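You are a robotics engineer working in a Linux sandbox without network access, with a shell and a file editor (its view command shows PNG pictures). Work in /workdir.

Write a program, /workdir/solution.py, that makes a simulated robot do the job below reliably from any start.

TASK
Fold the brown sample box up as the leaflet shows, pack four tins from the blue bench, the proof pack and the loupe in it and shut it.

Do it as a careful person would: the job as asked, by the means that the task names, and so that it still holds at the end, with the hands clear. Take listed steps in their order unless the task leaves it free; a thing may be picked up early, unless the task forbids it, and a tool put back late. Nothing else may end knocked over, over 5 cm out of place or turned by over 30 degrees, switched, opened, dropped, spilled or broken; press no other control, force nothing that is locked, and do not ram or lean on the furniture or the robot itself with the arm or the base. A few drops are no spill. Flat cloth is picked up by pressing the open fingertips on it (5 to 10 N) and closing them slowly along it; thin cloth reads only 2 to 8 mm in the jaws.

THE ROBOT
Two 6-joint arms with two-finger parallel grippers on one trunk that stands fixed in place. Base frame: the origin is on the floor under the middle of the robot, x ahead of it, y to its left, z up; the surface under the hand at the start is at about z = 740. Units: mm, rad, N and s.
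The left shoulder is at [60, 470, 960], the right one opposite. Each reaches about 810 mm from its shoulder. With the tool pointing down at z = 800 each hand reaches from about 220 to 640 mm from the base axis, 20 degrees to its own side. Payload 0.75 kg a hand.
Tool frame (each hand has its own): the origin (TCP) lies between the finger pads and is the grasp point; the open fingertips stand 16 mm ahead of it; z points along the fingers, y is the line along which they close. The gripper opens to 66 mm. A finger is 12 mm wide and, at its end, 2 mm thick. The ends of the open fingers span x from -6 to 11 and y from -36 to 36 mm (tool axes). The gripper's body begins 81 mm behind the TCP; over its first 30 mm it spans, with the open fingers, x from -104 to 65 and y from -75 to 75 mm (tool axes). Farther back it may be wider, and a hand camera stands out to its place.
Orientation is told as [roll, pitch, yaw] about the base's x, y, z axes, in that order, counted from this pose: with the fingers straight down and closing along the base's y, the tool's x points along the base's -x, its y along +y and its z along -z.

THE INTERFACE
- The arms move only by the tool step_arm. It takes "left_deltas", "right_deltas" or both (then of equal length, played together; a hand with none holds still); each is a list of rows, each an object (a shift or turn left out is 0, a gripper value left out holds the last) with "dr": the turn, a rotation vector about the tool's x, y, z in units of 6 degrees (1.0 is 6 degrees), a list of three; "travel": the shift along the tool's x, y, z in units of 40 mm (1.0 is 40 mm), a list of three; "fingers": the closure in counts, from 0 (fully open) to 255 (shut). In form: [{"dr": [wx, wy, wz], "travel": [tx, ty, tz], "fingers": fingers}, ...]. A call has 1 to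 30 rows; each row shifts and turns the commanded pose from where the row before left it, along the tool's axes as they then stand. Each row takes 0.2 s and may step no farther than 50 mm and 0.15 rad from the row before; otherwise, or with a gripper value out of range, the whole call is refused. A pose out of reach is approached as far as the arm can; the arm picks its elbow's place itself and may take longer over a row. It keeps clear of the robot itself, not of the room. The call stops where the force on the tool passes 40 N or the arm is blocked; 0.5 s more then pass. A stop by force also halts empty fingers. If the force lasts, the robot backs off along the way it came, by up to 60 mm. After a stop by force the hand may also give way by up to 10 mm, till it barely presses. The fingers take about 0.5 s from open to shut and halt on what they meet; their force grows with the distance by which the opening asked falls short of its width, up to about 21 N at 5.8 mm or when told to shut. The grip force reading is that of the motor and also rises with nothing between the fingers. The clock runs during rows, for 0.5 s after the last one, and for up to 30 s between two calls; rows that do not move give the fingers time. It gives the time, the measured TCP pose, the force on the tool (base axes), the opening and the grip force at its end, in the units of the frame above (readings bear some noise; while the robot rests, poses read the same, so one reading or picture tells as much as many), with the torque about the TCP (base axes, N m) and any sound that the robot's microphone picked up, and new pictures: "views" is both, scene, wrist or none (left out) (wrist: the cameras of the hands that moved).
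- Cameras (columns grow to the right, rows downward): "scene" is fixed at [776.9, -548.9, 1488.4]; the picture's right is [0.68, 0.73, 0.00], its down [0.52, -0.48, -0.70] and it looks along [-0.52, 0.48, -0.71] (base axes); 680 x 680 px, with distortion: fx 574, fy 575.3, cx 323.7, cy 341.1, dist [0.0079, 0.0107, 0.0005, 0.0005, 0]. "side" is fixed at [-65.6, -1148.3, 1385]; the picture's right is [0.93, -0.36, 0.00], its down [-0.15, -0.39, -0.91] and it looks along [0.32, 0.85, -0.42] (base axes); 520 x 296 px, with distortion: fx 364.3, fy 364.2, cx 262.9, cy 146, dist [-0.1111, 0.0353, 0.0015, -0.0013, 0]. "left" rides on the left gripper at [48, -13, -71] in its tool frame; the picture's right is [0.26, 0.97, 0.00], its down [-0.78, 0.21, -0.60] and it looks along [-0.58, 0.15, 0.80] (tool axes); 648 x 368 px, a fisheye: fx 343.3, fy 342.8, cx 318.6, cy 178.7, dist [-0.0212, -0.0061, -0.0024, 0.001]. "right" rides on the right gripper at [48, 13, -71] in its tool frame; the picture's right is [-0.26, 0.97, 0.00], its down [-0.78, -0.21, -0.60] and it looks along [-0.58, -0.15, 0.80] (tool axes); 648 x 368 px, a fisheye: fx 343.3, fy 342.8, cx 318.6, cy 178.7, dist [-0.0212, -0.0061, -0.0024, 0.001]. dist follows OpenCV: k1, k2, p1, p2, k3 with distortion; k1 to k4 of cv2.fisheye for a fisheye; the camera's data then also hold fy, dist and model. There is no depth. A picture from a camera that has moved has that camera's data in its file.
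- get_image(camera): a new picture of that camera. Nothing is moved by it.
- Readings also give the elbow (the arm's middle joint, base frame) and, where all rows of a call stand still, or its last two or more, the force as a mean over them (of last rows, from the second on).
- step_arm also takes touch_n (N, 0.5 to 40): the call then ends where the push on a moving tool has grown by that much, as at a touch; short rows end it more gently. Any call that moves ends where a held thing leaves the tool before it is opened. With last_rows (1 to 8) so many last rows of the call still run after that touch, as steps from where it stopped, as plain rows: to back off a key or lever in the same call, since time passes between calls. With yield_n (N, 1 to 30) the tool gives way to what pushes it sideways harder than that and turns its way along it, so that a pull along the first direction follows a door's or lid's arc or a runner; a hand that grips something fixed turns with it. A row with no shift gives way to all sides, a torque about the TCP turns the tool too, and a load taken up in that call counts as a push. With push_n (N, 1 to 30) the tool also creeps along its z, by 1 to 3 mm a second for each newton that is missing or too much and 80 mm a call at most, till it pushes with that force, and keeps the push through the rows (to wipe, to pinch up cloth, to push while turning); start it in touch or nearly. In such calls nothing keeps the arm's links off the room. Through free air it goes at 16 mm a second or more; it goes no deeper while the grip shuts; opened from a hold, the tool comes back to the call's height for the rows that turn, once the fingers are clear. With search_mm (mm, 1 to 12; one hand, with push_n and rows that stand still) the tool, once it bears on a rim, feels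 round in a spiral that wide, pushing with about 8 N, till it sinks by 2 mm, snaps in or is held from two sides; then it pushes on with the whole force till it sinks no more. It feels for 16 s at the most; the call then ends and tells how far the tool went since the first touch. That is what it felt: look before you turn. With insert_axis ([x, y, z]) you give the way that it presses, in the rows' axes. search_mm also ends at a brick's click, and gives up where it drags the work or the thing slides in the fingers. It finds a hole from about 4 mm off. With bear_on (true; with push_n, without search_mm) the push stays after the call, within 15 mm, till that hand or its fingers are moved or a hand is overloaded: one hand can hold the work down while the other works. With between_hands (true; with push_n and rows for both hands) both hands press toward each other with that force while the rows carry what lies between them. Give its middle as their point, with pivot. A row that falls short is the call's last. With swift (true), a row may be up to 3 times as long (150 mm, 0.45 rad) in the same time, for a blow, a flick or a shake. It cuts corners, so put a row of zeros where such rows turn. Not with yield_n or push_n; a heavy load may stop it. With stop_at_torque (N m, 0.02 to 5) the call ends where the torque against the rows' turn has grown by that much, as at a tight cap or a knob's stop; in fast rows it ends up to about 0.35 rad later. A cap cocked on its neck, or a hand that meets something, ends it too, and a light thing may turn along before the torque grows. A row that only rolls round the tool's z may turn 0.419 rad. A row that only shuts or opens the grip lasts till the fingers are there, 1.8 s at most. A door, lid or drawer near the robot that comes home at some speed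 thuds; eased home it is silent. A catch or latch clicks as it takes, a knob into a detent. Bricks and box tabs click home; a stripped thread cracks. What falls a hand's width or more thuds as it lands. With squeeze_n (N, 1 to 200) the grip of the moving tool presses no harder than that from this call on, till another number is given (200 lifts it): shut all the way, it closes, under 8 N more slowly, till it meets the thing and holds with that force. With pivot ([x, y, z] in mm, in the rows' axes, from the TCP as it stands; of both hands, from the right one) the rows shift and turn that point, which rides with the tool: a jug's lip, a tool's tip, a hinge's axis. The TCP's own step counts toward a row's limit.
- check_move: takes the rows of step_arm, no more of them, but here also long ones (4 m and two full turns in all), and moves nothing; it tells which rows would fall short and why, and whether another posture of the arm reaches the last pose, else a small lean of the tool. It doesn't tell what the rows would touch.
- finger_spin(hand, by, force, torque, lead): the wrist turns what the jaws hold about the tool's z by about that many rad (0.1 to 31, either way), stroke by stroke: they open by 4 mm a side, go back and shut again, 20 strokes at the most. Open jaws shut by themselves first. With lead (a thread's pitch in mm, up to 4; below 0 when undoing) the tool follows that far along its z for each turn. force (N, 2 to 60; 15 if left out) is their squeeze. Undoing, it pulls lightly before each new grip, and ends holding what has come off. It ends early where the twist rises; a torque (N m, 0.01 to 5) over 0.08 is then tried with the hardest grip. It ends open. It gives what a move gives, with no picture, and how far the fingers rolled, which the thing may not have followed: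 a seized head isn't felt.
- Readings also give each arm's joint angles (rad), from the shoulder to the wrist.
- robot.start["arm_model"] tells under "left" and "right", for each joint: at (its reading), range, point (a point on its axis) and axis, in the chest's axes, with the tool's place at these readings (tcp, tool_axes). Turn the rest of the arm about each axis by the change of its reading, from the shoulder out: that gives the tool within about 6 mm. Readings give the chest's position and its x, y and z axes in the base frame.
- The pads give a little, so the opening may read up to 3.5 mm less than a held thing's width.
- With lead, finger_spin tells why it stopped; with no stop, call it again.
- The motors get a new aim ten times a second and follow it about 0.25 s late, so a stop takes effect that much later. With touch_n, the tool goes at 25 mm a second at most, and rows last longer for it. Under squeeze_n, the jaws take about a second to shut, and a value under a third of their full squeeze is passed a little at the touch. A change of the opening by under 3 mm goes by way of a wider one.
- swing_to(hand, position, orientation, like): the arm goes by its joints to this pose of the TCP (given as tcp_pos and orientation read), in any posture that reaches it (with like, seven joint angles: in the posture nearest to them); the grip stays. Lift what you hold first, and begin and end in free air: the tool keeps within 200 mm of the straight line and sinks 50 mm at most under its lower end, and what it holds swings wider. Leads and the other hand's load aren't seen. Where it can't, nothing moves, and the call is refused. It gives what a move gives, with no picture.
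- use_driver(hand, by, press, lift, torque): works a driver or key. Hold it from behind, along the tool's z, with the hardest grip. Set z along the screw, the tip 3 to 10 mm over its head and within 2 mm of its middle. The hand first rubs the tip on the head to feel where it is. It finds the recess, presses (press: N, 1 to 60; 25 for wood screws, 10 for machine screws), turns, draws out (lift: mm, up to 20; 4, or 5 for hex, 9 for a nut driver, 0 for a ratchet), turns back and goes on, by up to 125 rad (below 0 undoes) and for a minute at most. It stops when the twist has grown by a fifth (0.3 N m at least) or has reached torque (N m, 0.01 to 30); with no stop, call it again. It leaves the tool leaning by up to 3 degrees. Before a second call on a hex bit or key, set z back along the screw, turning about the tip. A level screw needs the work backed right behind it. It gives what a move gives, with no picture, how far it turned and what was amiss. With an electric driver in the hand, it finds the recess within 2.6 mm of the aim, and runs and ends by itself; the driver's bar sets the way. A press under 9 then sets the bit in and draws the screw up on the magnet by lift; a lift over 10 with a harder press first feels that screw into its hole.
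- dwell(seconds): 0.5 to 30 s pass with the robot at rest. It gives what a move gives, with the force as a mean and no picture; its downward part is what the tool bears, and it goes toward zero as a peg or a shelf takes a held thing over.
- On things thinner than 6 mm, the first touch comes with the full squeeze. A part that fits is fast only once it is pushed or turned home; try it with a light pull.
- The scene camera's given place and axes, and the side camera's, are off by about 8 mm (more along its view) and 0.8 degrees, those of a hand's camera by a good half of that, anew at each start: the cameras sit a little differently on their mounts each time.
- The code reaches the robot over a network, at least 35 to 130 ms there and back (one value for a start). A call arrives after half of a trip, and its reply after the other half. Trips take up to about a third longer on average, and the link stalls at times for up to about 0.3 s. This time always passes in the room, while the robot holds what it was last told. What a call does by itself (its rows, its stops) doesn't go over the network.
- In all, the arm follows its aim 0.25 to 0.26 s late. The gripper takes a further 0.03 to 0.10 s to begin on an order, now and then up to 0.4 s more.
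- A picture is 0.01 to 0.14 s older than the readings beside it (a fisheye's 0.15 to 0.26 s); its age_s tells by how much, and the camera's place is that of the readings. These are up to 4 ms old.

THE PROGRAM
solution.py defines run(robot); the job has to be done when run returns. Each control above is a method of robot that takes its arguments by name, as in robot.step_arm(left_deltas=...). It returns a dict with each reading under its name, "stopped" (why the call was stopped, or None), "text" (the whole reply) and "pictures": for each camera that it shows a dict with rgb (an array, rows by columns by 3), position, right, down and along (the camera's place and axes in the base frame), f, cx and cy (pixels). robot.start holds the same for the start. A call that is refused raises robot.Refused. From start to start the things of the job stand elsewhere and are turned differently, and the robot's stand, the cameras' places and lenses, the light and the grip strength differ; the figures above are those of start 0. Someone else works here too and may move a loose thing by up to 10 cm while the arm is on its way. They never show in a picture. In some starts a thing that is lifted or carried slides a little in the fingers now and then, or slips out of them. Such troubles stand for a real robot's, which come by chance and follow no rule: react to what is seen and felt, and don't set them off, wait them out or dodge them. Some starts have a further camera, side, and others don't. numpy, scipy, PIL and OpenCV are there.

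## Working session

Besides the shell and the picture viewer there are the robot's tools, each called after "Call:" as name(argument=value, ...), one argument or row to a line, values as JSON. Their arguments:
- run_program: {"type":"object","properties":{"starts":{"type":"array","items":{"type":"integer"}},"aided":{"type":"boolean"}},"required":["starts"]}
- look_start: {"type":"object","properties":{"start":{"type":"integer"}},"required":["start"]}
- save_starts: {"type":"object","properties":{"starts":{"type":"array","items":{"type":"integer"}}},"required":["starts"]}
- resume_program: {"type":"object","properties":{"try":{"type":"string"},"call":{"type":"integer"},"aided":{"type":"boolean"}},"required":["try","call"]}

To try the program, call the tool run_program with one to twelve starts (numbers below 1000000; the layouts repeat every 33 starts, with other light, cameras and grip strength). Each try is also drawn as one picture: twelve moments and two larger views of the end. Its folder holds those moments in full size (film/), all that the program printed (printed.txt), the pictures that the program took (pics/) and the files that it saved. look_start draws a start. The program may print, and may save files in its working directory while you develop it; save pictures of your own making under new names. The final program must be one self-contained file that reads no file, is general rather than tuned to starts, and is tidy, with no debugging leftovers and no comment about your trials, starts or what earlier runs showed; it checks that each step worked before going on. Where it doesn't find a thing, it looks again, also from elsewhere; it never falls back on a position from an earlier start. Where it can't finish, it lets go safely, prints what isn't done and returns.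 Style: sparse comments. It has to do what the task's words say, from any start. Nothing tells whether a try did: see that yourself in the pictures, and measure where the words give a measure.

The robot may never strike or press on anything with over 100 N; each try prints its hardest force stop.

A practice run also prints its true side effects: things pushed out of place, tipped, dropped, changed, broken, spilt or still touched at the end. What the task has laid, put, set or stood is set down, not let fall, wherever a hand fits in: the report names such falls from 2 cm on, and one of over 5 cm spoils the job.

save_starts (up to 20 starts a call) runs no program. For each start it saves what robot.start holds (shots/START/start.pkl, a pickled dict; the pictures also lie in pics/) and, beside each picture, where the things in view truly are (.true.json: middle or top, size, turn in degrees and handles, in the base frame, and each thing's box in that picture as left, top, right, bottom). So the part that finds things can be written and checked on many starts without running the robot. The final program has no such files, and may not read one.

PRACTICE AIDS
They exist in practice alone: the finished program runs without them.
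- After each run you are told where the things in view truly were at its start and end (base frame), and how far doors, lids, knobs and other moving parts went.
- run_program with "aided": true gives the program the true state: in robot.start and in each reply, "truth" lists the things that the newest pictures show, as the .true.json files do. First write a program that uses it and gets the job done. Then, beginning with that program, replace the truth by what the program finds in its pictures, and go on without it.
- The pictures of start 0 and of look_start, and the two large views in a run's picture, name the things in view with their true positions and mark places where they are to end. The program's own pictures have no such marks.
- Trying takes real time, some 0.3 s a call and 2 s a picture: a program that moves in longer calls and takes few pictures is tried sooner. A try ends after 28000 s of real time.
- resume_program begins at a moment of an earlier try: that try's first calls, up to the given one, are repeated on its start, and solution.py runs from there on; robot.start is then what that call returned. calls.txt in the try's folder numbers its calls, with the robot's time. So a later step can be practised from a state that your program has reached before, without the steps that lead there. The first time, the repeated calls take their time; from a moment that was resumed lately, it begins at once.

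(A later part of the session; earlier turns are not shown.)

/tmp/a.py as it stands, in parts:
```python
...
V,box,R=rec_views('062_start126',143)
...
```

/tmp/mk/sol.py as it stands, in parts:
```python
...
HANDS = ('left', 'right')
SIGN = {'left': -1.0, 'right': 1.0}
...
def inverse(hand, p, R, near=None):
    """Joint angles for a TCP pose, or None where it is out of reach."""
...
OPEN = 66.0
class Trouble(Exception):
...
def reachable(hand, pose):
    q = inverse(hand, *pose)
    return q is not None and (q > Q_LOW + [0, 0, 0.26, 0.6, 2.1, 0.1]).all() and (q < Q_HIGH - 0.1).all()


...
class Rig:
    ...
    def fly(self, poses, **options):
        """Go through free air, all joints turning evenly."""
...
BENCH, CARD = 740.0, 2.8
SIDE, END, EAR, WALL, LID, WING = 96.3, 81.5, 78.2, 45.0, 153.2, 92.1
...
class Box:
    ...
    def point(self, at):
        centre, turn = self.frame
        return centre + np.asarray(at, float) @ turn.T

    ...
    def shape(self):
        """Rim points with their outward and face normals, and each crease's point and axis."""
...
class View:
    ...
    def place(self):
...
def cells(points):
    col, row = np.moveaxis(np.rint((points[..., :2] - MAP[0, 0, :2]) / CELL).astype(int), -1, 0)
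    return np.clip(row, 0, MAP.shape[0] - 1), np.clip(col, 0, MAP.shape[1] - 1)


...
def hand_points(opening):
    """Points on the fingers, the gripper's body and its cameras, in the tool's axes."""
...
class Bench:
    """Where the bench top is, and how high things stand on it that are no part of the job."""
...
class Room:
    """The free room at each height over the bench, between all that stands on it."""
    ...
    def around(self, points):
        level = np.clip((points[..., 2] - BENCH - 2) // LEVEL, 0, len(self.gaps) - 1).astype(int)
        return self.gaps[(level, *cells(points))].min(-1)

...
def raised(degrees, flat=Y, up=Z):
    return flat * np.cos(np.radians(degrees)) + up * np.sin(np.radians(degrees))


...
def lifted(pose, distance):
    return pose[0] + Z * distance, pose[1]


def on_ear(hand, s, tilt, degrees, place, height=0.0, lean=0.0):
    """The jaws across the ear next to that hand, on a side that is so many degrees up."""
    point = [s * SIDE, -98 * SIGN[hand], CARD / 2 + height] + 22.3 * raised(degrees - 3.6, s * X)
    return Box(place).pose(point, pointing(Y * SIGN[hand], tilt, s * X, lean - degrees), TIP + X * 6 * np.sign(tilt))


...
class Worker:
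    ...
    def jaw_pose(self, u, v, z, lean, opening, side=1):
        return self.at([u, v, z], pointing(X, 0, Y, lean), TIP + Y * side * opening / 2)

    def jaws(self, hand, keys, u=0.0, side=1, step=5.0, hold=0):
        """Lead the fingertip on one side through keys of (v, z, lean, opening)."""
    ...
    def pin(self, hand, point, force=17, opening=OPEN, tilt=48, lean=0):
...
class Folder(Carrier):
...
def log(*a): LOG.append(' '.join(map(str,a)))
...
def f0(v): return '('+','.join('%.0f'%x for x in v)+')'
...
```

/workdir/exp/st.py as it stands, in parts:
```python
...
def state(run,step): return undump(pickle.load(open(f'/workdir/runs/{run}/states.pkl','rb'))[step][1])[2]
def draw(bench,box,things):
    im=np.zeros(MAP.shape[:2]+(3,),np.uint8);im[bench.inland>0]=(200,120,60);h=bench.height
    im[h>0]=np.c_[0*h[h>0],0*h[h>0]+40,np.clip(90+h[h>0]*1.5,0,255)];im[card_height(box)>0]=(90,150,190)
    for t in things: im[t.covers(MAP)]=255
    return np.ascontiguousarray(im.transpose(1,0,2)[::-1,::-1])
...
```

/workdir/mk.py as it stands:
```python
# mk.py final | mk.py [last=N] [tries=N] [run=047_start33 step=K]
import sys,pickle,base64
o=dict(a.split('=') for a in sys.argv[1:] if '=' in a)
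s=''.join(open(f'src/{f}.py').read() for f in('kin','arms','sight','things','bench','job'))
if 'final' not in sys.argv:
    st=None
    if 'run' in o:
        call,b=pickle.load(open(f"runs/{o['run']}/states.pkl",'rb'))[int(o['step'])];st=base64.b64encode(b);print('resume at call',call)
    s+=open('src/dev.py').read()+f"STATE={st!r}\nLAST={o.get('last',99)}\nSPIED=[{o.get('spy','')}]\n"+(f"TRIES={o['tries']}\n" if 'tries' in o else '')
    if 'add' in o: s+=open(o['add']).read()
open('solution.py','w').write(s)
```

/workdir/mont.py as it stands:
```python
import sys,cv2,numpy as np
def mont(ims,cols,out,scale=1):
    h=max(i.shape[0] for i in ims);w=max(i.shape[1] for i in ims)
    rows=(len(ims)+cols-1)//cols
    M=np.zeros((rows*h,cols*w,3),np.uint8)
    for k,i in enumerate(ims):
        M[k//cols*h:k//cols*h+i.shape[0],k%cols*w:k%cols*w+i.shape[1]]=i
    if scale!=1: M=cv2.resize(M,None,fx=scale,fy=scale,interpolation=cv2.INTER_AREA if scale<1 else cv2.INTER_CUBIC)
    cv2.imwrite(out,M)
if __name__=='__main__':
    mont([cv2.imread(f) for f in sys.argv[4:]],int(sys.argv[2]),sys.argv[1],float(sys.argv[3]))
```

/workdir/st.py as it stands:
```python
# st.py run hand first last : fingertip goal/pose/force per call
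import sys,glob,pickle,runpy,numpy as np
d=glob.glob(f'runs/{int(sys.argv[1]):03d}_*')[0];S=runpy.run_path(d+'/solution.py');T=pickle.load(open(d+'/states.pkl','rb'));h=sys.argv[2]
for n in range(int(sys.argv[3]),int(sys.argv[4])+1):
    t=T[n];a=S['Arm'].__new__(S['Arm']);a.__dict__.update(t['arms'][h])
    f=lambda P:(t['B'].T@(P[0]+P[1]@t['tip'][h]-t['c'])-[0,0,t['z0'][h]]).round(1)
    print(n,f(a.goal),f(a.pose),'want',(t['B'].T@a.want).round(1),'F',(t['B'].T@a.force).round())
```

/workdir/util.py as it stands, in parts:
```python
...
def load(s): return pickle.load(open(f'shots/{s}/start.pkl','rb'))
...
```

```bash
cd /workdir && for r in runs/06[12]*; do echo ${r#*start} $(grep -E "roll_inner_wall:(11|16)>" $r/log.txt 2>/dev/null| head -2 | cut -d' ' -f4-8); done; python3 mk.py run=062_start119 step=9 last=10 tries=1 spy=9
```

```text
108 R(-0,-78,37) e(2.4,0.5,2.2) F(-6,-8,7) w66.0 R(-0,-68,9) e(-1.5,0.6,-4.6) F(0,0,4) w25.8
109 R(-0,-78,37) e(0.5,-3.7,7.4) F(-13,-20,21) w64.4 R(-0,-68,9) e(-7.3,1.2,-5.5) F(-9,-9,7) w28.9
110 R(-0,-78,37) e(0.9,-4.9,6.7) F(-14,-21,22) w64.3 R(-0,-68,9) e(-4.9,0.2,-5.7) F(-3,-3,7) w27.3
113 R(-0,-78,37) e(2.9,-1.8,5.1) F(-10,-13,16) w65.2 R(-0,-68,9) e(-5.6,1.0,-6.1) F(-4,-2,5) w27.4
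114 R(-0,-78,37) e(2.3,-0.2,5.1) F(-9,-11,12) w65.4 R(-0,-68,9) e(-1.6,0.1,-6.0) F(2,3,0) w27.3 STOP
116 R(-0,-78,37) e(-0.5,0.2,5.9) F(-9,-15,15) w65.0 R(-0,-68,9) e(-2.3,0.4,-3.2) F(2,4,1) w30.4 STOP
117 R(-0,-78,37) e(1.8,-3.2,6.8) F(-10,-15,15) w65.0 R(-0,-68,9) e(-0.8,0.2,5.2) F(8,11,-1) w34.3 STOP
118
120 R(-0,-78,37) e(2.2,-4.6,7.3) F(-13,-19,23) w64.2 R(-0,-68,9) e(-1.8,0.4,-4.9) F(0,-1,6) w27.6
122 R(-0,-78,37) e(3.8,-0.2,3.6) F(-6,-7,7) w66.0 R(-0,-68,9) e(-1.2,0.8,-1.1) F(-2,-0,-0) w30.0 STOP
118 R(-0,-78,37) e(1.3,0.3,5.9) F(-7,-9,14) w65.1 R(-0,-68,9) e(-3.4,-0.2,-5.4) F(-3,-4,6) w27.2
119 R(-0,-78,37) e(4.5,-0.8,6.4) F(-9,-15,17) w64.6 R(-0,-68,9) e(-0.2,-0.3,-5.8) F(3,4,1) w30.4 STOP
121
124 R(-0,-78,37) e(0.6,-1.5,7.6) F(-10,-14,16) w65.3 R(-0,-68,9) e(-3.6,-0.9,-3.5) F(0,0,5) w25.4
125
126
127
128 R(-0,-78,37) e(2.2,-1.2,4.4) F(-8,-10,13) w65.7 R(-0,-68,9) e(-7.1,1.8,-5.2) F(-4,-2,5) w27.9
129
130
resume at call 282
```

Call:
resume_program(
  try="062_start119",
  call=282,
  aided=true,
)

```text
start 119: the program ran to its end; ended at 709 s after 30 calls; force stops 0; side effects: ink box is still touched; picture: runs/063_start119/film.png
truly, at the start (base frame, mm): brown sample box middle [476.0, -22.0, 741.0], turned -7.0 degrees; tin middle [632.0, -251.0, 749.0], turned -47.0 degrees; brown sample box inside top [477.0, -21.0, 743.0], turned -7.0 degrees; tin middle [391.0, 330.0, 749.0], turned -139.0 degrees; tin middle [496.0, 389.0, 749.0], turned 113.0 degrees; tin middle [310.0, -238.0, 749.0], turned -164.0 degrees; proof pack middle [530.0, -261.0, 749.0], turned -64.0 degrees; loupe middle [389.0, 457.0, 749.0], turned 168.0 degrees; brown sample box left lid wing middle [393.0, 196.0, 741.0], turned to 0.0 degrees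 (shut 90.0, open 0.0); brown sample box left back ear middle [371.0, 95.0, 741.0], turned to 0.0 degrees (shut 90.0, open 0.0); brown sample box lid middle [501.0, 179.0, 741.0], turned to 0.0 degrees (shut 90.0, open 0.0); brown sample box back wall middle [489.0, 81.0, 741.0], turned to -0.0 degrees (shut 90.0, open 0.0); brown sample box lid flap middle [513.0, 273.0, 741.0], turned to 0.0 degrees (shut 90.0, open 0.0); brown sample box left side middle [358.0, -8.0, 741.0], turned to 0.0 degrees (shut 90.0, open 0.0); brown sample box right lid wing middle [610.0, 169.0, 741.0], turned to 0.0 degrees (shut 90.0, open 0.0); brown sample box right back ear middle [607.0, 66.0, 741.0], turned to 0.0 degrees (shut 90.0, open 0.0)
truly, at the end (base frame, mm): brown sample box middle [369.0, -3.0, 741.0], turned 0.0 degrees; tin middle [417.0, 356.0, 749.0], turned -140.0 degrees; brown sample box inside top [369.0, -1.0, 743.0], turned 0.0 degrees; tin middle [632.0, -251.0, 749.0], turned -47.0 degrees; tin middle [496.0, 389.0, 749.0], turned 113.0 degrees; tin middle [310.0, -238.0, 749.0], turned -164.0 degrees; proof pack middle [530.0, -261.0, 749.0], turned -64.0 degrees; loupe middle [389.0, 457.0, 749.0], turned 168.0 degrees; brown sample box back wall middle [369.0, 101.0, 742.0], turned to 0.2 degrees (shut 90.0, open 0.0); brown sample box right back ear middle [441.0, 76.0, 764.0], turned to 86.9 degrees (shut 90.0, open 0.0); brown sample box left back ear middle [298.0, 77.0, 764.0], turned to 85.5 degrees (shut 90.0, open 0.0); brown sample box right side middle [466.0, -4.0, 764.0], turned to 89.4 degrees (shut 90.0, open 0.0); brown sample box left side middle [272.0, -3.0, 764.0], turned to 89.7 degrees (shut 90.0, open 0.0); brown sample box lid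 middle [370.0, 200.0, 742.0], turned to -0.3 degrees (shut 90.0, open 0.0); brown sample box inner wall middle [369.0, -78.0, 764.0], turned to 88.8 degrees (shut 90.0, open 0.0); brown sample box wall top middle [369.0, -82.0, 787.0], turned to 90.3 degrees (shut 90.0, open 0.0)
truly, parts that move: brown sample box left lid wing turns from 90 (shut) to 0 (open) degrees: 0 at the start, 0 to 1.4 on the way, 1 at the end; brown sample box left back ear turns from 90 (shut) to 0 (open) degrees: 0 at the start, -23.8 to 155.2 on the way, 85.5 at the end; brown sample box lid turns from 90 (shut) to 0 (open) degrees: 0 at the start, -0.3 to 0 on the way, -0.3 at the end; brown sample box back wall turns from 90 (shut) to 0 (open) degrees: -0 at the start, -1.2 to 14.7 on the way, 0.2 at the end; brown sample box lid flap turns from 90 (shut) to 0 (open) degrees: 0 at the start, 0 to 0 on the way, 0 at the end; brown sample box left side turns from 90 (shut) to 0 (open) degrees: 0 at the start, 0 to 144.6 on the way, 89.7 at the end; brown sample box right lid wing turns from 90 (shut) to 0 (open) degrees: 0 at the start, 0 to 6.4 on the way, 1.2 at the end; brown sample box right back ear turns from 90 (shut) to 0 (open) degrees: 0 at the start, -13.5 to 154.2 on the way, 86.9 at the end
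END OK 709 s
```

```bash
cd /workdir && head -12 runs/063_start119/log.txt | cut -c1-260; python3 -c "
import json;p=json.load(open('runs/062_start119/pics/000_scene.json'));print(p['position'])"; ls runs/063_start119/pics | head -20 | tr '\n' ' '; cat v.py
```

```text
STEP 9 roll the inner wall over call 282
283 655s lock_front:4>roll_inner_wall:9 R(-0,-170,101) e(-0.5,-0.1,-2.8) F(-0,-1,4) w65.9 | box 370 -1 741 y1 t0 fbe=87 front=34 fs=68 nbe=86 ns=69 top=47
284 656s roll_inner_wall:10>jaws:7 R(-0,-170,56) e(0.3,1.4,-1.5) F(1,1,4) w65.9 | box 370 -1 741 y1 t0 fbe=87 ffe=58 front=34 nbe=86 nfe=59 top=47
285 662s roll_inner_wall:11>jaws:7 R(-0,-78,37) e(4.6,-0.8,6.6) F(-10,-15,17) w64.6 | box 371 0 741 y1 t0 fbe=87 ffe=112 front=92 inner=14 nbe=86 nfe=110 top=66
286 666s roll_inner_wall:16>jaws:7 R(-0,-68,9) e(1.6,0.1,0.4) F(-1,-2,0) w30.4 STOP stopped in row 17 (right hand): the held thing left the tool; the comm | box 371 0 741 y1 t0 fbe=87 ffe=90 front=90 inner=54 nbe=86 nfe=90 top=97
287 667s roll_inner_wall:16>jaws:7 STOP stopped (right hand): the held thing left the tool; the commanded pose
288 668s roll_inner_wall:16>jaws:7
289 669s roll_inner_wall:16>jaws:7 | box 371 1 741 y1 t0 fbe=87 ffe=90 front=89 inner=58 nbe=86 nfe=90 top=97
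290 671s roll_inner_wall:18>jaws:7 L(-1,62,7) e(5.6,-1.2,-0.5) F(2,-0,13) w38.1 R(-0,-77,9) e(-0.2,5.3,-0.6) F(9,13,-6) w18.9 | box 370 0 742 y0 t0 fbe=87 ffe=90 front=88 inner=83 nbe=86 nfe=90 top=83
291 672s lock_front:4>roll_inner_wall:19 R(-0,-77,9) e(-0.2,4.4,-0.7) F(9,10,-6) w17.3 | box 370 0 742 y0 t0 fbe=87 ffe=90 front=89 inner=90 nbe=86 nfe=90 top=78
292 674s roll_inner_wall:16>jaws:7 R(-0,-68,9) e(-1.5,-4.2,-6.8) F(-8,-10,9) w26.6 | box 370 0 741 y0 t0 fbe=87 ffe=90 front=88 inner=81 nbe=86 nfe=90 top=80
293 676s roll_inner_wall:18>jaws:7 R(-0,-77,9) e(-0.9,1.7,-4.0) F(7,10,-8) w11.5 | box 370 0 743 y0 t1 fbe=87 ffe=90 front=90 inner=106 nbe=86 nfe=90 top=70
[-626.2, -1130.4, 1923.4]
332_right.json 332_right.png 332_scene.json 332_scene.png 333_scene.json 333_scene.png 334_scene.json 334_scene.png 335_scene.json 335_scene.png 336_scene.json 336_scene.png 339_scene.json 339_scene.png 340_scene.json 340_scene.png 341_scene.json 341_scene.png 342_scene.json 342_scene.png # v.py RUNDIR-suffix cam-regex cols scale [crop x0 y0 w for scene]
import sys,glob,re,cv2,os
from mont import mont
a=sys.argv[1]
d=sorted(glob.glob('runs/*'))[-1] if a=='.' else glob.glob('runs/%03d_start%s'%(int(a.split('_')[0]),a.split('_')[1] if '_' in a else '*'))[0]
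fs=[f for f in sorted(glob.glob(d+'/pics/*.png')) if re.search(sys.argv[2],os.path.basename(f)) and not os.path.basename(f).startswith('000')]
ims=[]
for f in fs:
    im=cv2.imread(f)
    if 'scene' in f:
        x0,y0,w=map(int,sys.argv[5:8]) if len(sys.argv)>5 else (170,215,400);im=cv2.resize(im[y0:y0+w*368//648,x0:x0+w],(648,368),interpolation=cv2.INTER_CUBIC)
    cv2.putText(im,os.path.basename(f)[:-4],(5,20),0,.6,(0,255,255),2);ims.append(im)
print(len(ims));mont(ims,int(sys.argv[3]),'view/a.png',float(sys.argv[4]))
```

```bash
cd /workdir && cat > exp/r1.py <<'E'
def roll_inner_wall(self):
    def behind(front, off=0):
        _, v, z = [0, -END - off, CARD / 2] + 45.4 * raised(front, -Y) + 37 * raised(front + fold + 14 - off, -Y)
        return v, z, -15, OPEN
    SPY[0]='both'
    arm, first, fold = self.arms['right'], self.box['front'], self.box['top'] + self.box['inner']
    self.pin('left', (0, 68, CARD), opening=40)
    self.rig.fly({'right': lifted(self.jaw_pose(0, *behind(first, 14)), 45)}, opening=OPEN)
    self.jaws('right', [behind(first, 14)], step=12)
    for k in [*map(behind, np.linspace(first, max(first, 125 - fold), 5))][2:]+KEYS:
        arm.want=-Z*(k[4] if len(k)>4 else 0);log('KEY',f0(k))
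        self.jaws('right', [k[:4]],step=3,hold=2)
    raise Trouble('end')
Folder.roll_inner_wall=roll_inner_wall
KEYS=[(-56,60,-15,66),(-53,53,-15,66,3),(-56,48,-15,66,5),(-59,45,-15,66,5),(-50,45,-15,66,5),(-58,41,-15,66,5),(-48,41,-15,66,5),(-45,36,-8,43,4)]
E
python3 mk.py run=062_start119 step=9 last=10 tries=1 spy=9 add=exp/r1.py
```

```text
resume at call 282
```

Call:
resume_program(
  try="062_start119",
  call=282,
  aided=true,
)

```text
start 119: the program ran to its end; ended at 679 s after 13 calls; force stops 0; side effects: ink box is still touched; ink box inner is still touched; picture: runs/064_start119/film.png
truly, at the start (base frame, mm): brown sample box middle [476.0, -22.0, 741.0], turned -7.0 degrees; tin middle [632.0, -251.0, 749.0], turned -47.0 degrees; brown sample box inside top [477.0, -21.0, 743.0], turned -7.0 degrees; tin middle [391.0, 330.0, 749.0], turned -139.0 degrees; tin middle [496.0, 389.0, 749.0], turned 113.0 degrees; tin middle [310.0, -238.0, 749.0], turned -164.0 degrees; proof pack middle [530.0, -261.0, 749.0], turned -64.0 degrees; loupe middle [389.0, 457.0, 749.0], turned 168.0 degrees; brown sample box left lid wing middle [393.0, 196.0, 741.0], turned to 0.0 degrees (shut 90.0, open 0.0); brown sample box left back ear middle [371.0, 95.0, 741.0], turned to 0.0 degrees (shut 90.0, open 0.0); brown sample box lid middle [501.0, 179.0, 741.0], turned to 0.0 degrees (shut 90.0, open 0.0); brown sample box back wall middle [489.0, 81.0, 741.0], turned to -0.0 degrees (shut 90.0, open 0.0); brown sample box lid flap middle [513.0, 273.0, 741.0], turned to 0.0 degrees (shut 90.0, open 0.0); brown sample box left side middle [358.0, -8.0, 741.0], turned to 0.0 degrees (shut 90.0, open 0.0); brown sample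 box right lid wing middle [610.0, 169.0, 741.0], turned to 0.0 degrees (shut 90.0, open 0.0); brown sample box right back ear middle [607.0, 66.0, 741.0], turned to 0.0 degrees (shut 90.0, open 0.0)
truly, at the end (base frame, mm): brown sample box middle [370.0, 0.0, 741.0], turned 1.0 degrees; tin middle [417.0, 356.0, 749.0], turned -140.0 degrees; brown sample box inside top [370.0, 1.0, 743.0], turned 1.0 degrees; tin middle [632.0, -251.0, 749.0], turned -47.0 degrees; tin middle [496.0, 389.0, 749.0], turned 113.0 degrees; tin middle [310.0, -238.0, 749.0], turned -164.0 degrees; proof pack middle [530.0, -261.0, 749.0], turned -64.0 degrees; loupe middle [389.0, 457.0, 749.0], turned 168.0 degrees; brown sample box wall top middle [371.0, -84.0, 787.0], turned to 86.9 degrees (shut 90.0, open 0.0); brown sample box inner wall middle [371.0, -60.0, 780.0], turned to 30.2 degrees (shut 90.0, open 0.0); brown sample box front wall middle [371.0, -85.0, 764.0], turned to 83.0 degrees (shut 90.0, open 0.0); brown sample box back wall middle [369.0, 104.0, 742.0], turned to 0.3 degrees (shut 90.0, open 0.0); brown sample box right front ear middle [439.0, -78.0, 764.0], turned to 89.2 degrees (shut 90.0, open 0.0); brown sample box right back ear middle [441.0, 80.0, 764.0], turned to 86.9 degrees (shut 90.0, open 0.0); brown sample box left back ear middle [298.0, 79.0, 764.0], turned to 85.5 degrees (shut 90.0, open 0.0); brown sample box left front ear middle [303.0, -80.0, 764.0], turned to 89.2 degrees (shut 90.0, open 0.0)
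truly, parts that move: brown sample box left lid wing turns from 90 (shut) to 0 (open) degrees: 0 at the start, 0 to 0 on the way, 0 at the end; brown sample box left back ear turns from 90 (shut) to 0 (open) degrees: 0 at the start, 0 to 85.5 on the way, 85.5 at the end; brown sample box lid turns from 90 (shut) to 0 (open) degrees: 0 at the start, -0.3 to 0 on the way, -0.3 at the end; brown sample box back wall turns from 90 (shut) to 0 (open) degrees: -0 at the start, -0 to 0.3 on the way, 0.3 at the end; brown sample box lid flap turns from 90 (shut) to 0 (open) degrees: 0 at the start, 0 to 0 on the way, 0 at the end; brown sample box left side turns from 90 (shut) to 0 (open) degrees: 0 at the start, 0 to 68.7 on the way, 68.7 at the end; brown sample box right lid wing turns from 90 (shut) to 0 (open) degrees: 0 at the start, 0 to 1.2 on the way, 1.2 at the end; brown sample box right back ear turns from 90 (shut) to 0 (open) degrees: 0 at the start, 0 to 86.9 on the way, 86.9 at the end
Could not roll the inner wall over: end
FAILED 9 roll the inner wall over
```

```bash
cd /workdir && cat > kl.sh <<'E'
r=$(ls -d runs/* | tail -1); grep -A${1:-1} KEY $r/log.txt | grep -v '^--' | sed -E 's/^[0-9]+ [0-9]+s [^ ]+ //; s/R\([^)]*\) //; s/box [0-9-]+ [0-9-]+ [0-9]+ y[-0-9]+ t[0-9]+//; s/ [nf]be=[0-9]+//g; s/STOP stopped[^|]*/STOP /' | tr '\n' ' ' | sed 's/KEY/\n/g'; echo
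E
sh kl.sh
```

```text
 (-89,72,-15,66) e(4.3,-1.9,-1.9) F(-8,-8,1) w65.6 |  ffe=74 front=58 inner=2 nfe=75 top=59 
 (-76,72,-15,66) e(4.2,-3.1,-1.7) F(-8,-10,1) w65.6 |  ffe=81 front=68 inner=2 nfe=80 top=59 
 (-63,70,-15,66) e(4.3,-3.6,-1.6) F(-8,-10,3) w65.6 |  ffe=93 front=78 inner=3 nfe=92 top=59 
 (-56,60,-15,66) e(4.1,0.0,1.1) F(-5,-8,6) w65.9 |  ffe=103 front=85 inner=5 nfe=101 top=66 
 (-53,53,-15,66,3) e(3.9,0.4,-0.1) F(-3,-6,8) w65.9 |  ffe=99 front=85 inner=8 nfe=97 top=77 
 (-56,48,-15,66,5) e(3.5,0.4,-0.7) F(3,3,9) w65.9 |  ffe=89 front=81 inner=10 nfe=89 top=88 
 (-59,45,-15,66,5) e(3.4,3.2,-0.7) F(4,5,10) w65.9 |  ffe=89 front=80 inner=10 nfe=89 top=95 
 (-50,45,-15,66,5) e(4.6,-3.2,-2.1) F(-7,-10,11) w65.9 |  ffe=89 front=81 inner=14 nfe=89 top=93 
 (-58,41,-15,66,5) e(3.1,3.3,2.8) F(8,10,0) w65.9 |  ffe=89 front=81 inner=11 nfe=89 top=94 
 (-48,41,-15,66,5) e(4.0,-2.9,-0.4) F(-6,-9,10) w65.9 |  ffe=89 front=82 inner=20 nfe=89 top=91 
 (-45,36,-8,43,4) e(4.5,-1.9,-0.6) F(-6,-9,9) w42.9 |  ffe=89 front=83 inner=30 nfe=89 top=87 
```

```bash
cd /workdir && grep -H "STOP.*force" runs/05[1-9]*/log.txt runs/06*/log.txt | sed 's/runs.//; s/.log.txt//; s/stopped in//; s/: the force.*//' | cut -c1-200; for s in 118 124; do sed -n '/^STEP 13/,/^STEP 14/p' runs/062_start$s/log.txt | grep -E "LOC|TRU|TROUB|crease:[67]" | sed -E 's/ [nf][bf]e=[0-9]+//g; s/ [nf]s=[0-9]+//g' | cut -c1-170; done
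```

```text
051_start60:280 636s roll_inner_wall:8>jaws:7 R(-0,-62,33) e(13.7,-26.4,1.2) F(6,4,0) w58.6 STOP  row 1 (left hand)
051_start60:303 677s roll_inner_wall:8>jaws:7 R(-0,-69,7) e(22.9,-26.5,3.3) F(4,3,1) w26.9 STOP  row 2 (left hand)
051_start60:327 722s roll_inner_wall:10 R(-0,-77,7) e(23.8,-23.0,2.3) F(4,2,1) w2.7 STOP  row 1 (left hand)
055_start100:434 862s raise_front:26>jaws:7 R(-0,-80,42) e(1.1,20.2,27.1) F(3,3,-1) w40.0 STOP  row 8 (right hand)
055_start100:463 921s roll_inner_wall:17>jaws:7 R(-0,-77,7) e(6.0,14.5,44.4) F(2,2,4) w44.2 STOP  row 11 (right hand)
057_start105:270 633s  R(-0,-78,25) e(-0.5,0.3,-1.0) F(5,7,0) w8.2 STOP  row 1 (left hand)
061_start122:111 236s raise_side:15>slide:16 R(119,-92,61) e(2.4,-1.0,-49.4) F(2,2,2) w48.2 STOP  row 4 (right hand)
062_start124:81 168s raise_side:15>slide:16 R(119,-92,61) e(2.3,-4.4,-54.8) F(7,5,0) w48.2 STOP  row 4 (right hand)
333 843s fold_flap:10>crease:6 L(-0,266,57) e(-3.3,-0.2,-0.1) F(-6,6,4) w2.0
334 850s fold_flap:10>crease:7
  LOC (366.5,5.8,0.2) back=28 flap=34 front=91 fw=80 inner=90 nw=83 top=90 mis 0.049 [240, 293]
  TRU box 366 4 741 y0 t0 flap=75 front=89 inner=89 top=90
  TROUBLE it does not stay in
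  LOC (366.0,5.2,-0.1) back=27 flap=77 front=92 fw=79 inner=90 nw=80 top=90 mis 0.003 [290, 237, 411]
  TRU box 366 4 741 y0 t0 back=27 flap=75 front=89 fw=78 nw=79 top=90
  LOC (366.2,4.8,-0.2) back=27 flap=76 front=89 fw=79 inner=90 nw=79 top=90 mis 0.006 [235, 408]
  TRU box 366 4 741 y0 t0 back=27 flap=75 fw=78 nw=79 top=90
311 750s fold_flap:10>crease:6 L(-0,266,57) e(-6.9,-11.3,1.2) F(-6,2,2) w2.0
312 757s fold_flap:10>crease:7
  LOC (365.7,-15.9,-1.0) back=22 flap=37 front=91 fw=81 inner=90 nw=80 top=90 mis 0.021 [243, 223]
  TRU box 366 -16 746 y-1 t3 flap=78 front=89 inner=87 top=92
  TROUBLE it does not stay in
  LOC (362.2,-21.6,-1.4) back=15 flap=54 front=92 fw=78 inner=90 nw=80 top=90 mis 0.004 [295, 244, 308]
  TRU box 363 -21 741 y-1 t0 flap=78 front=89 fw=78 inner=87 nw=79 top=92
332 800s fold_flap:10>crease:6 L(-0,266,57) e(-3.4,-7.7,-1.5) F(-6,4,2) w1.9
333 807s fold_flap:10>crease:7
  LOC (361.7,-24.5,-1.4) back=13 flap=57 front=91 fw=79 inner=90 nw=79 top=90 mis 0.008 [294, 220]
  TRU box 363 -24 742 y-1 t0 front=89 inner=86 top=93
  TROUBLE it does not stay in
  LOC (360.2,-29.7,-1.4) back=12 flap=85 front=91 fw=79 inner=90 nw=80 top=90 mis 0.004 [237, 240, 316]
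  TRU box 361 -29 741 y-1 t0 flap=77 front=89 fw=78 inner=86 nw=79 top=93
  LOC (360.4,-29.9,-1.4) back=12 flap=86 front=96 fw=79 inner=90 nw=80 top=90 mis 0.005 [240, 316]
  TRU box 361 -29 741 y-1 t0 flap=77 front=89 fw=78 inner=86 nw=79 top=93
  LOC (368.1,-9.5,-0.2) back=12 flap=86 front=90 fw=78 inner=90 nw=79 top=90 mis 0.004 [326, 241, 300]
  TRU box 369 -9 741 y0 t0 flap=77 front=89 fw=78 inner=86 nw=79 top=93
```

```bash
cd /workdir && cat exp/s2.py - > /tmp/a.py <<'E'
d=state('062_start121',2);b=d['bench'];box=d['box'];F_=Room(b,None,[]);print(box.place.value,b.edge)
for s in (1,-1):
  for hand in HANDS:
    o=[]
    for tilt in (13,18,26,35,-10,0):
        P=[on_ear(hand,s,tilt,0,box.place.value,h) for h in (60,0)]
        q=inverse(hand,*P[1])
        o.append('%d:%s%d'%(tilt,''.join('y' if reachable(hand,p) else 'n' for p in P),min(F_.around(p+hand_points(50)@R.T) for p,R in P)))
    print(s,hand,o,b.inland[cells(box.point([s*SIDE,-98*SIGN[hand],0]))])
b2=Bench.__new__(Bench);vars(b2).update(pickle.load(open('shots/benches.pkl','rb'))[22])
sc=cv2.imread('runs/062_start121/pics/000_scene.png')
im=np.hstack([draw(b,box,d['things'])[:,100:],cv2.resize(sc,(380*sc.shape[1]//sc.shape[0],380))]);cv2.imwrite('view/a.png',im)
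E
python3 - < /tmp/a.py
```

```text
[ 355.78356904 -174.84937589   -0.15007563] 204.0
1 left ['13:nn56', '18:nn57', '26:nn54', '35:nn55', '-10:nn54', '0:nn55'] 264.0
1 right ['13:yy0', '18:yy0', '26:yy0', '35:yy0', '-10:yy0', '0:yy0'] 214.0
-1 left ['13:yy0', '18:yy0', '26:yy0', '35:yy0', '-10:nn0', '0:yy0'] 74.0
-1 right ['13:yn0', '18:yn0', '26:yy0', '35:yn0', '-10:yy0', '0:yy0'] 44.0
```

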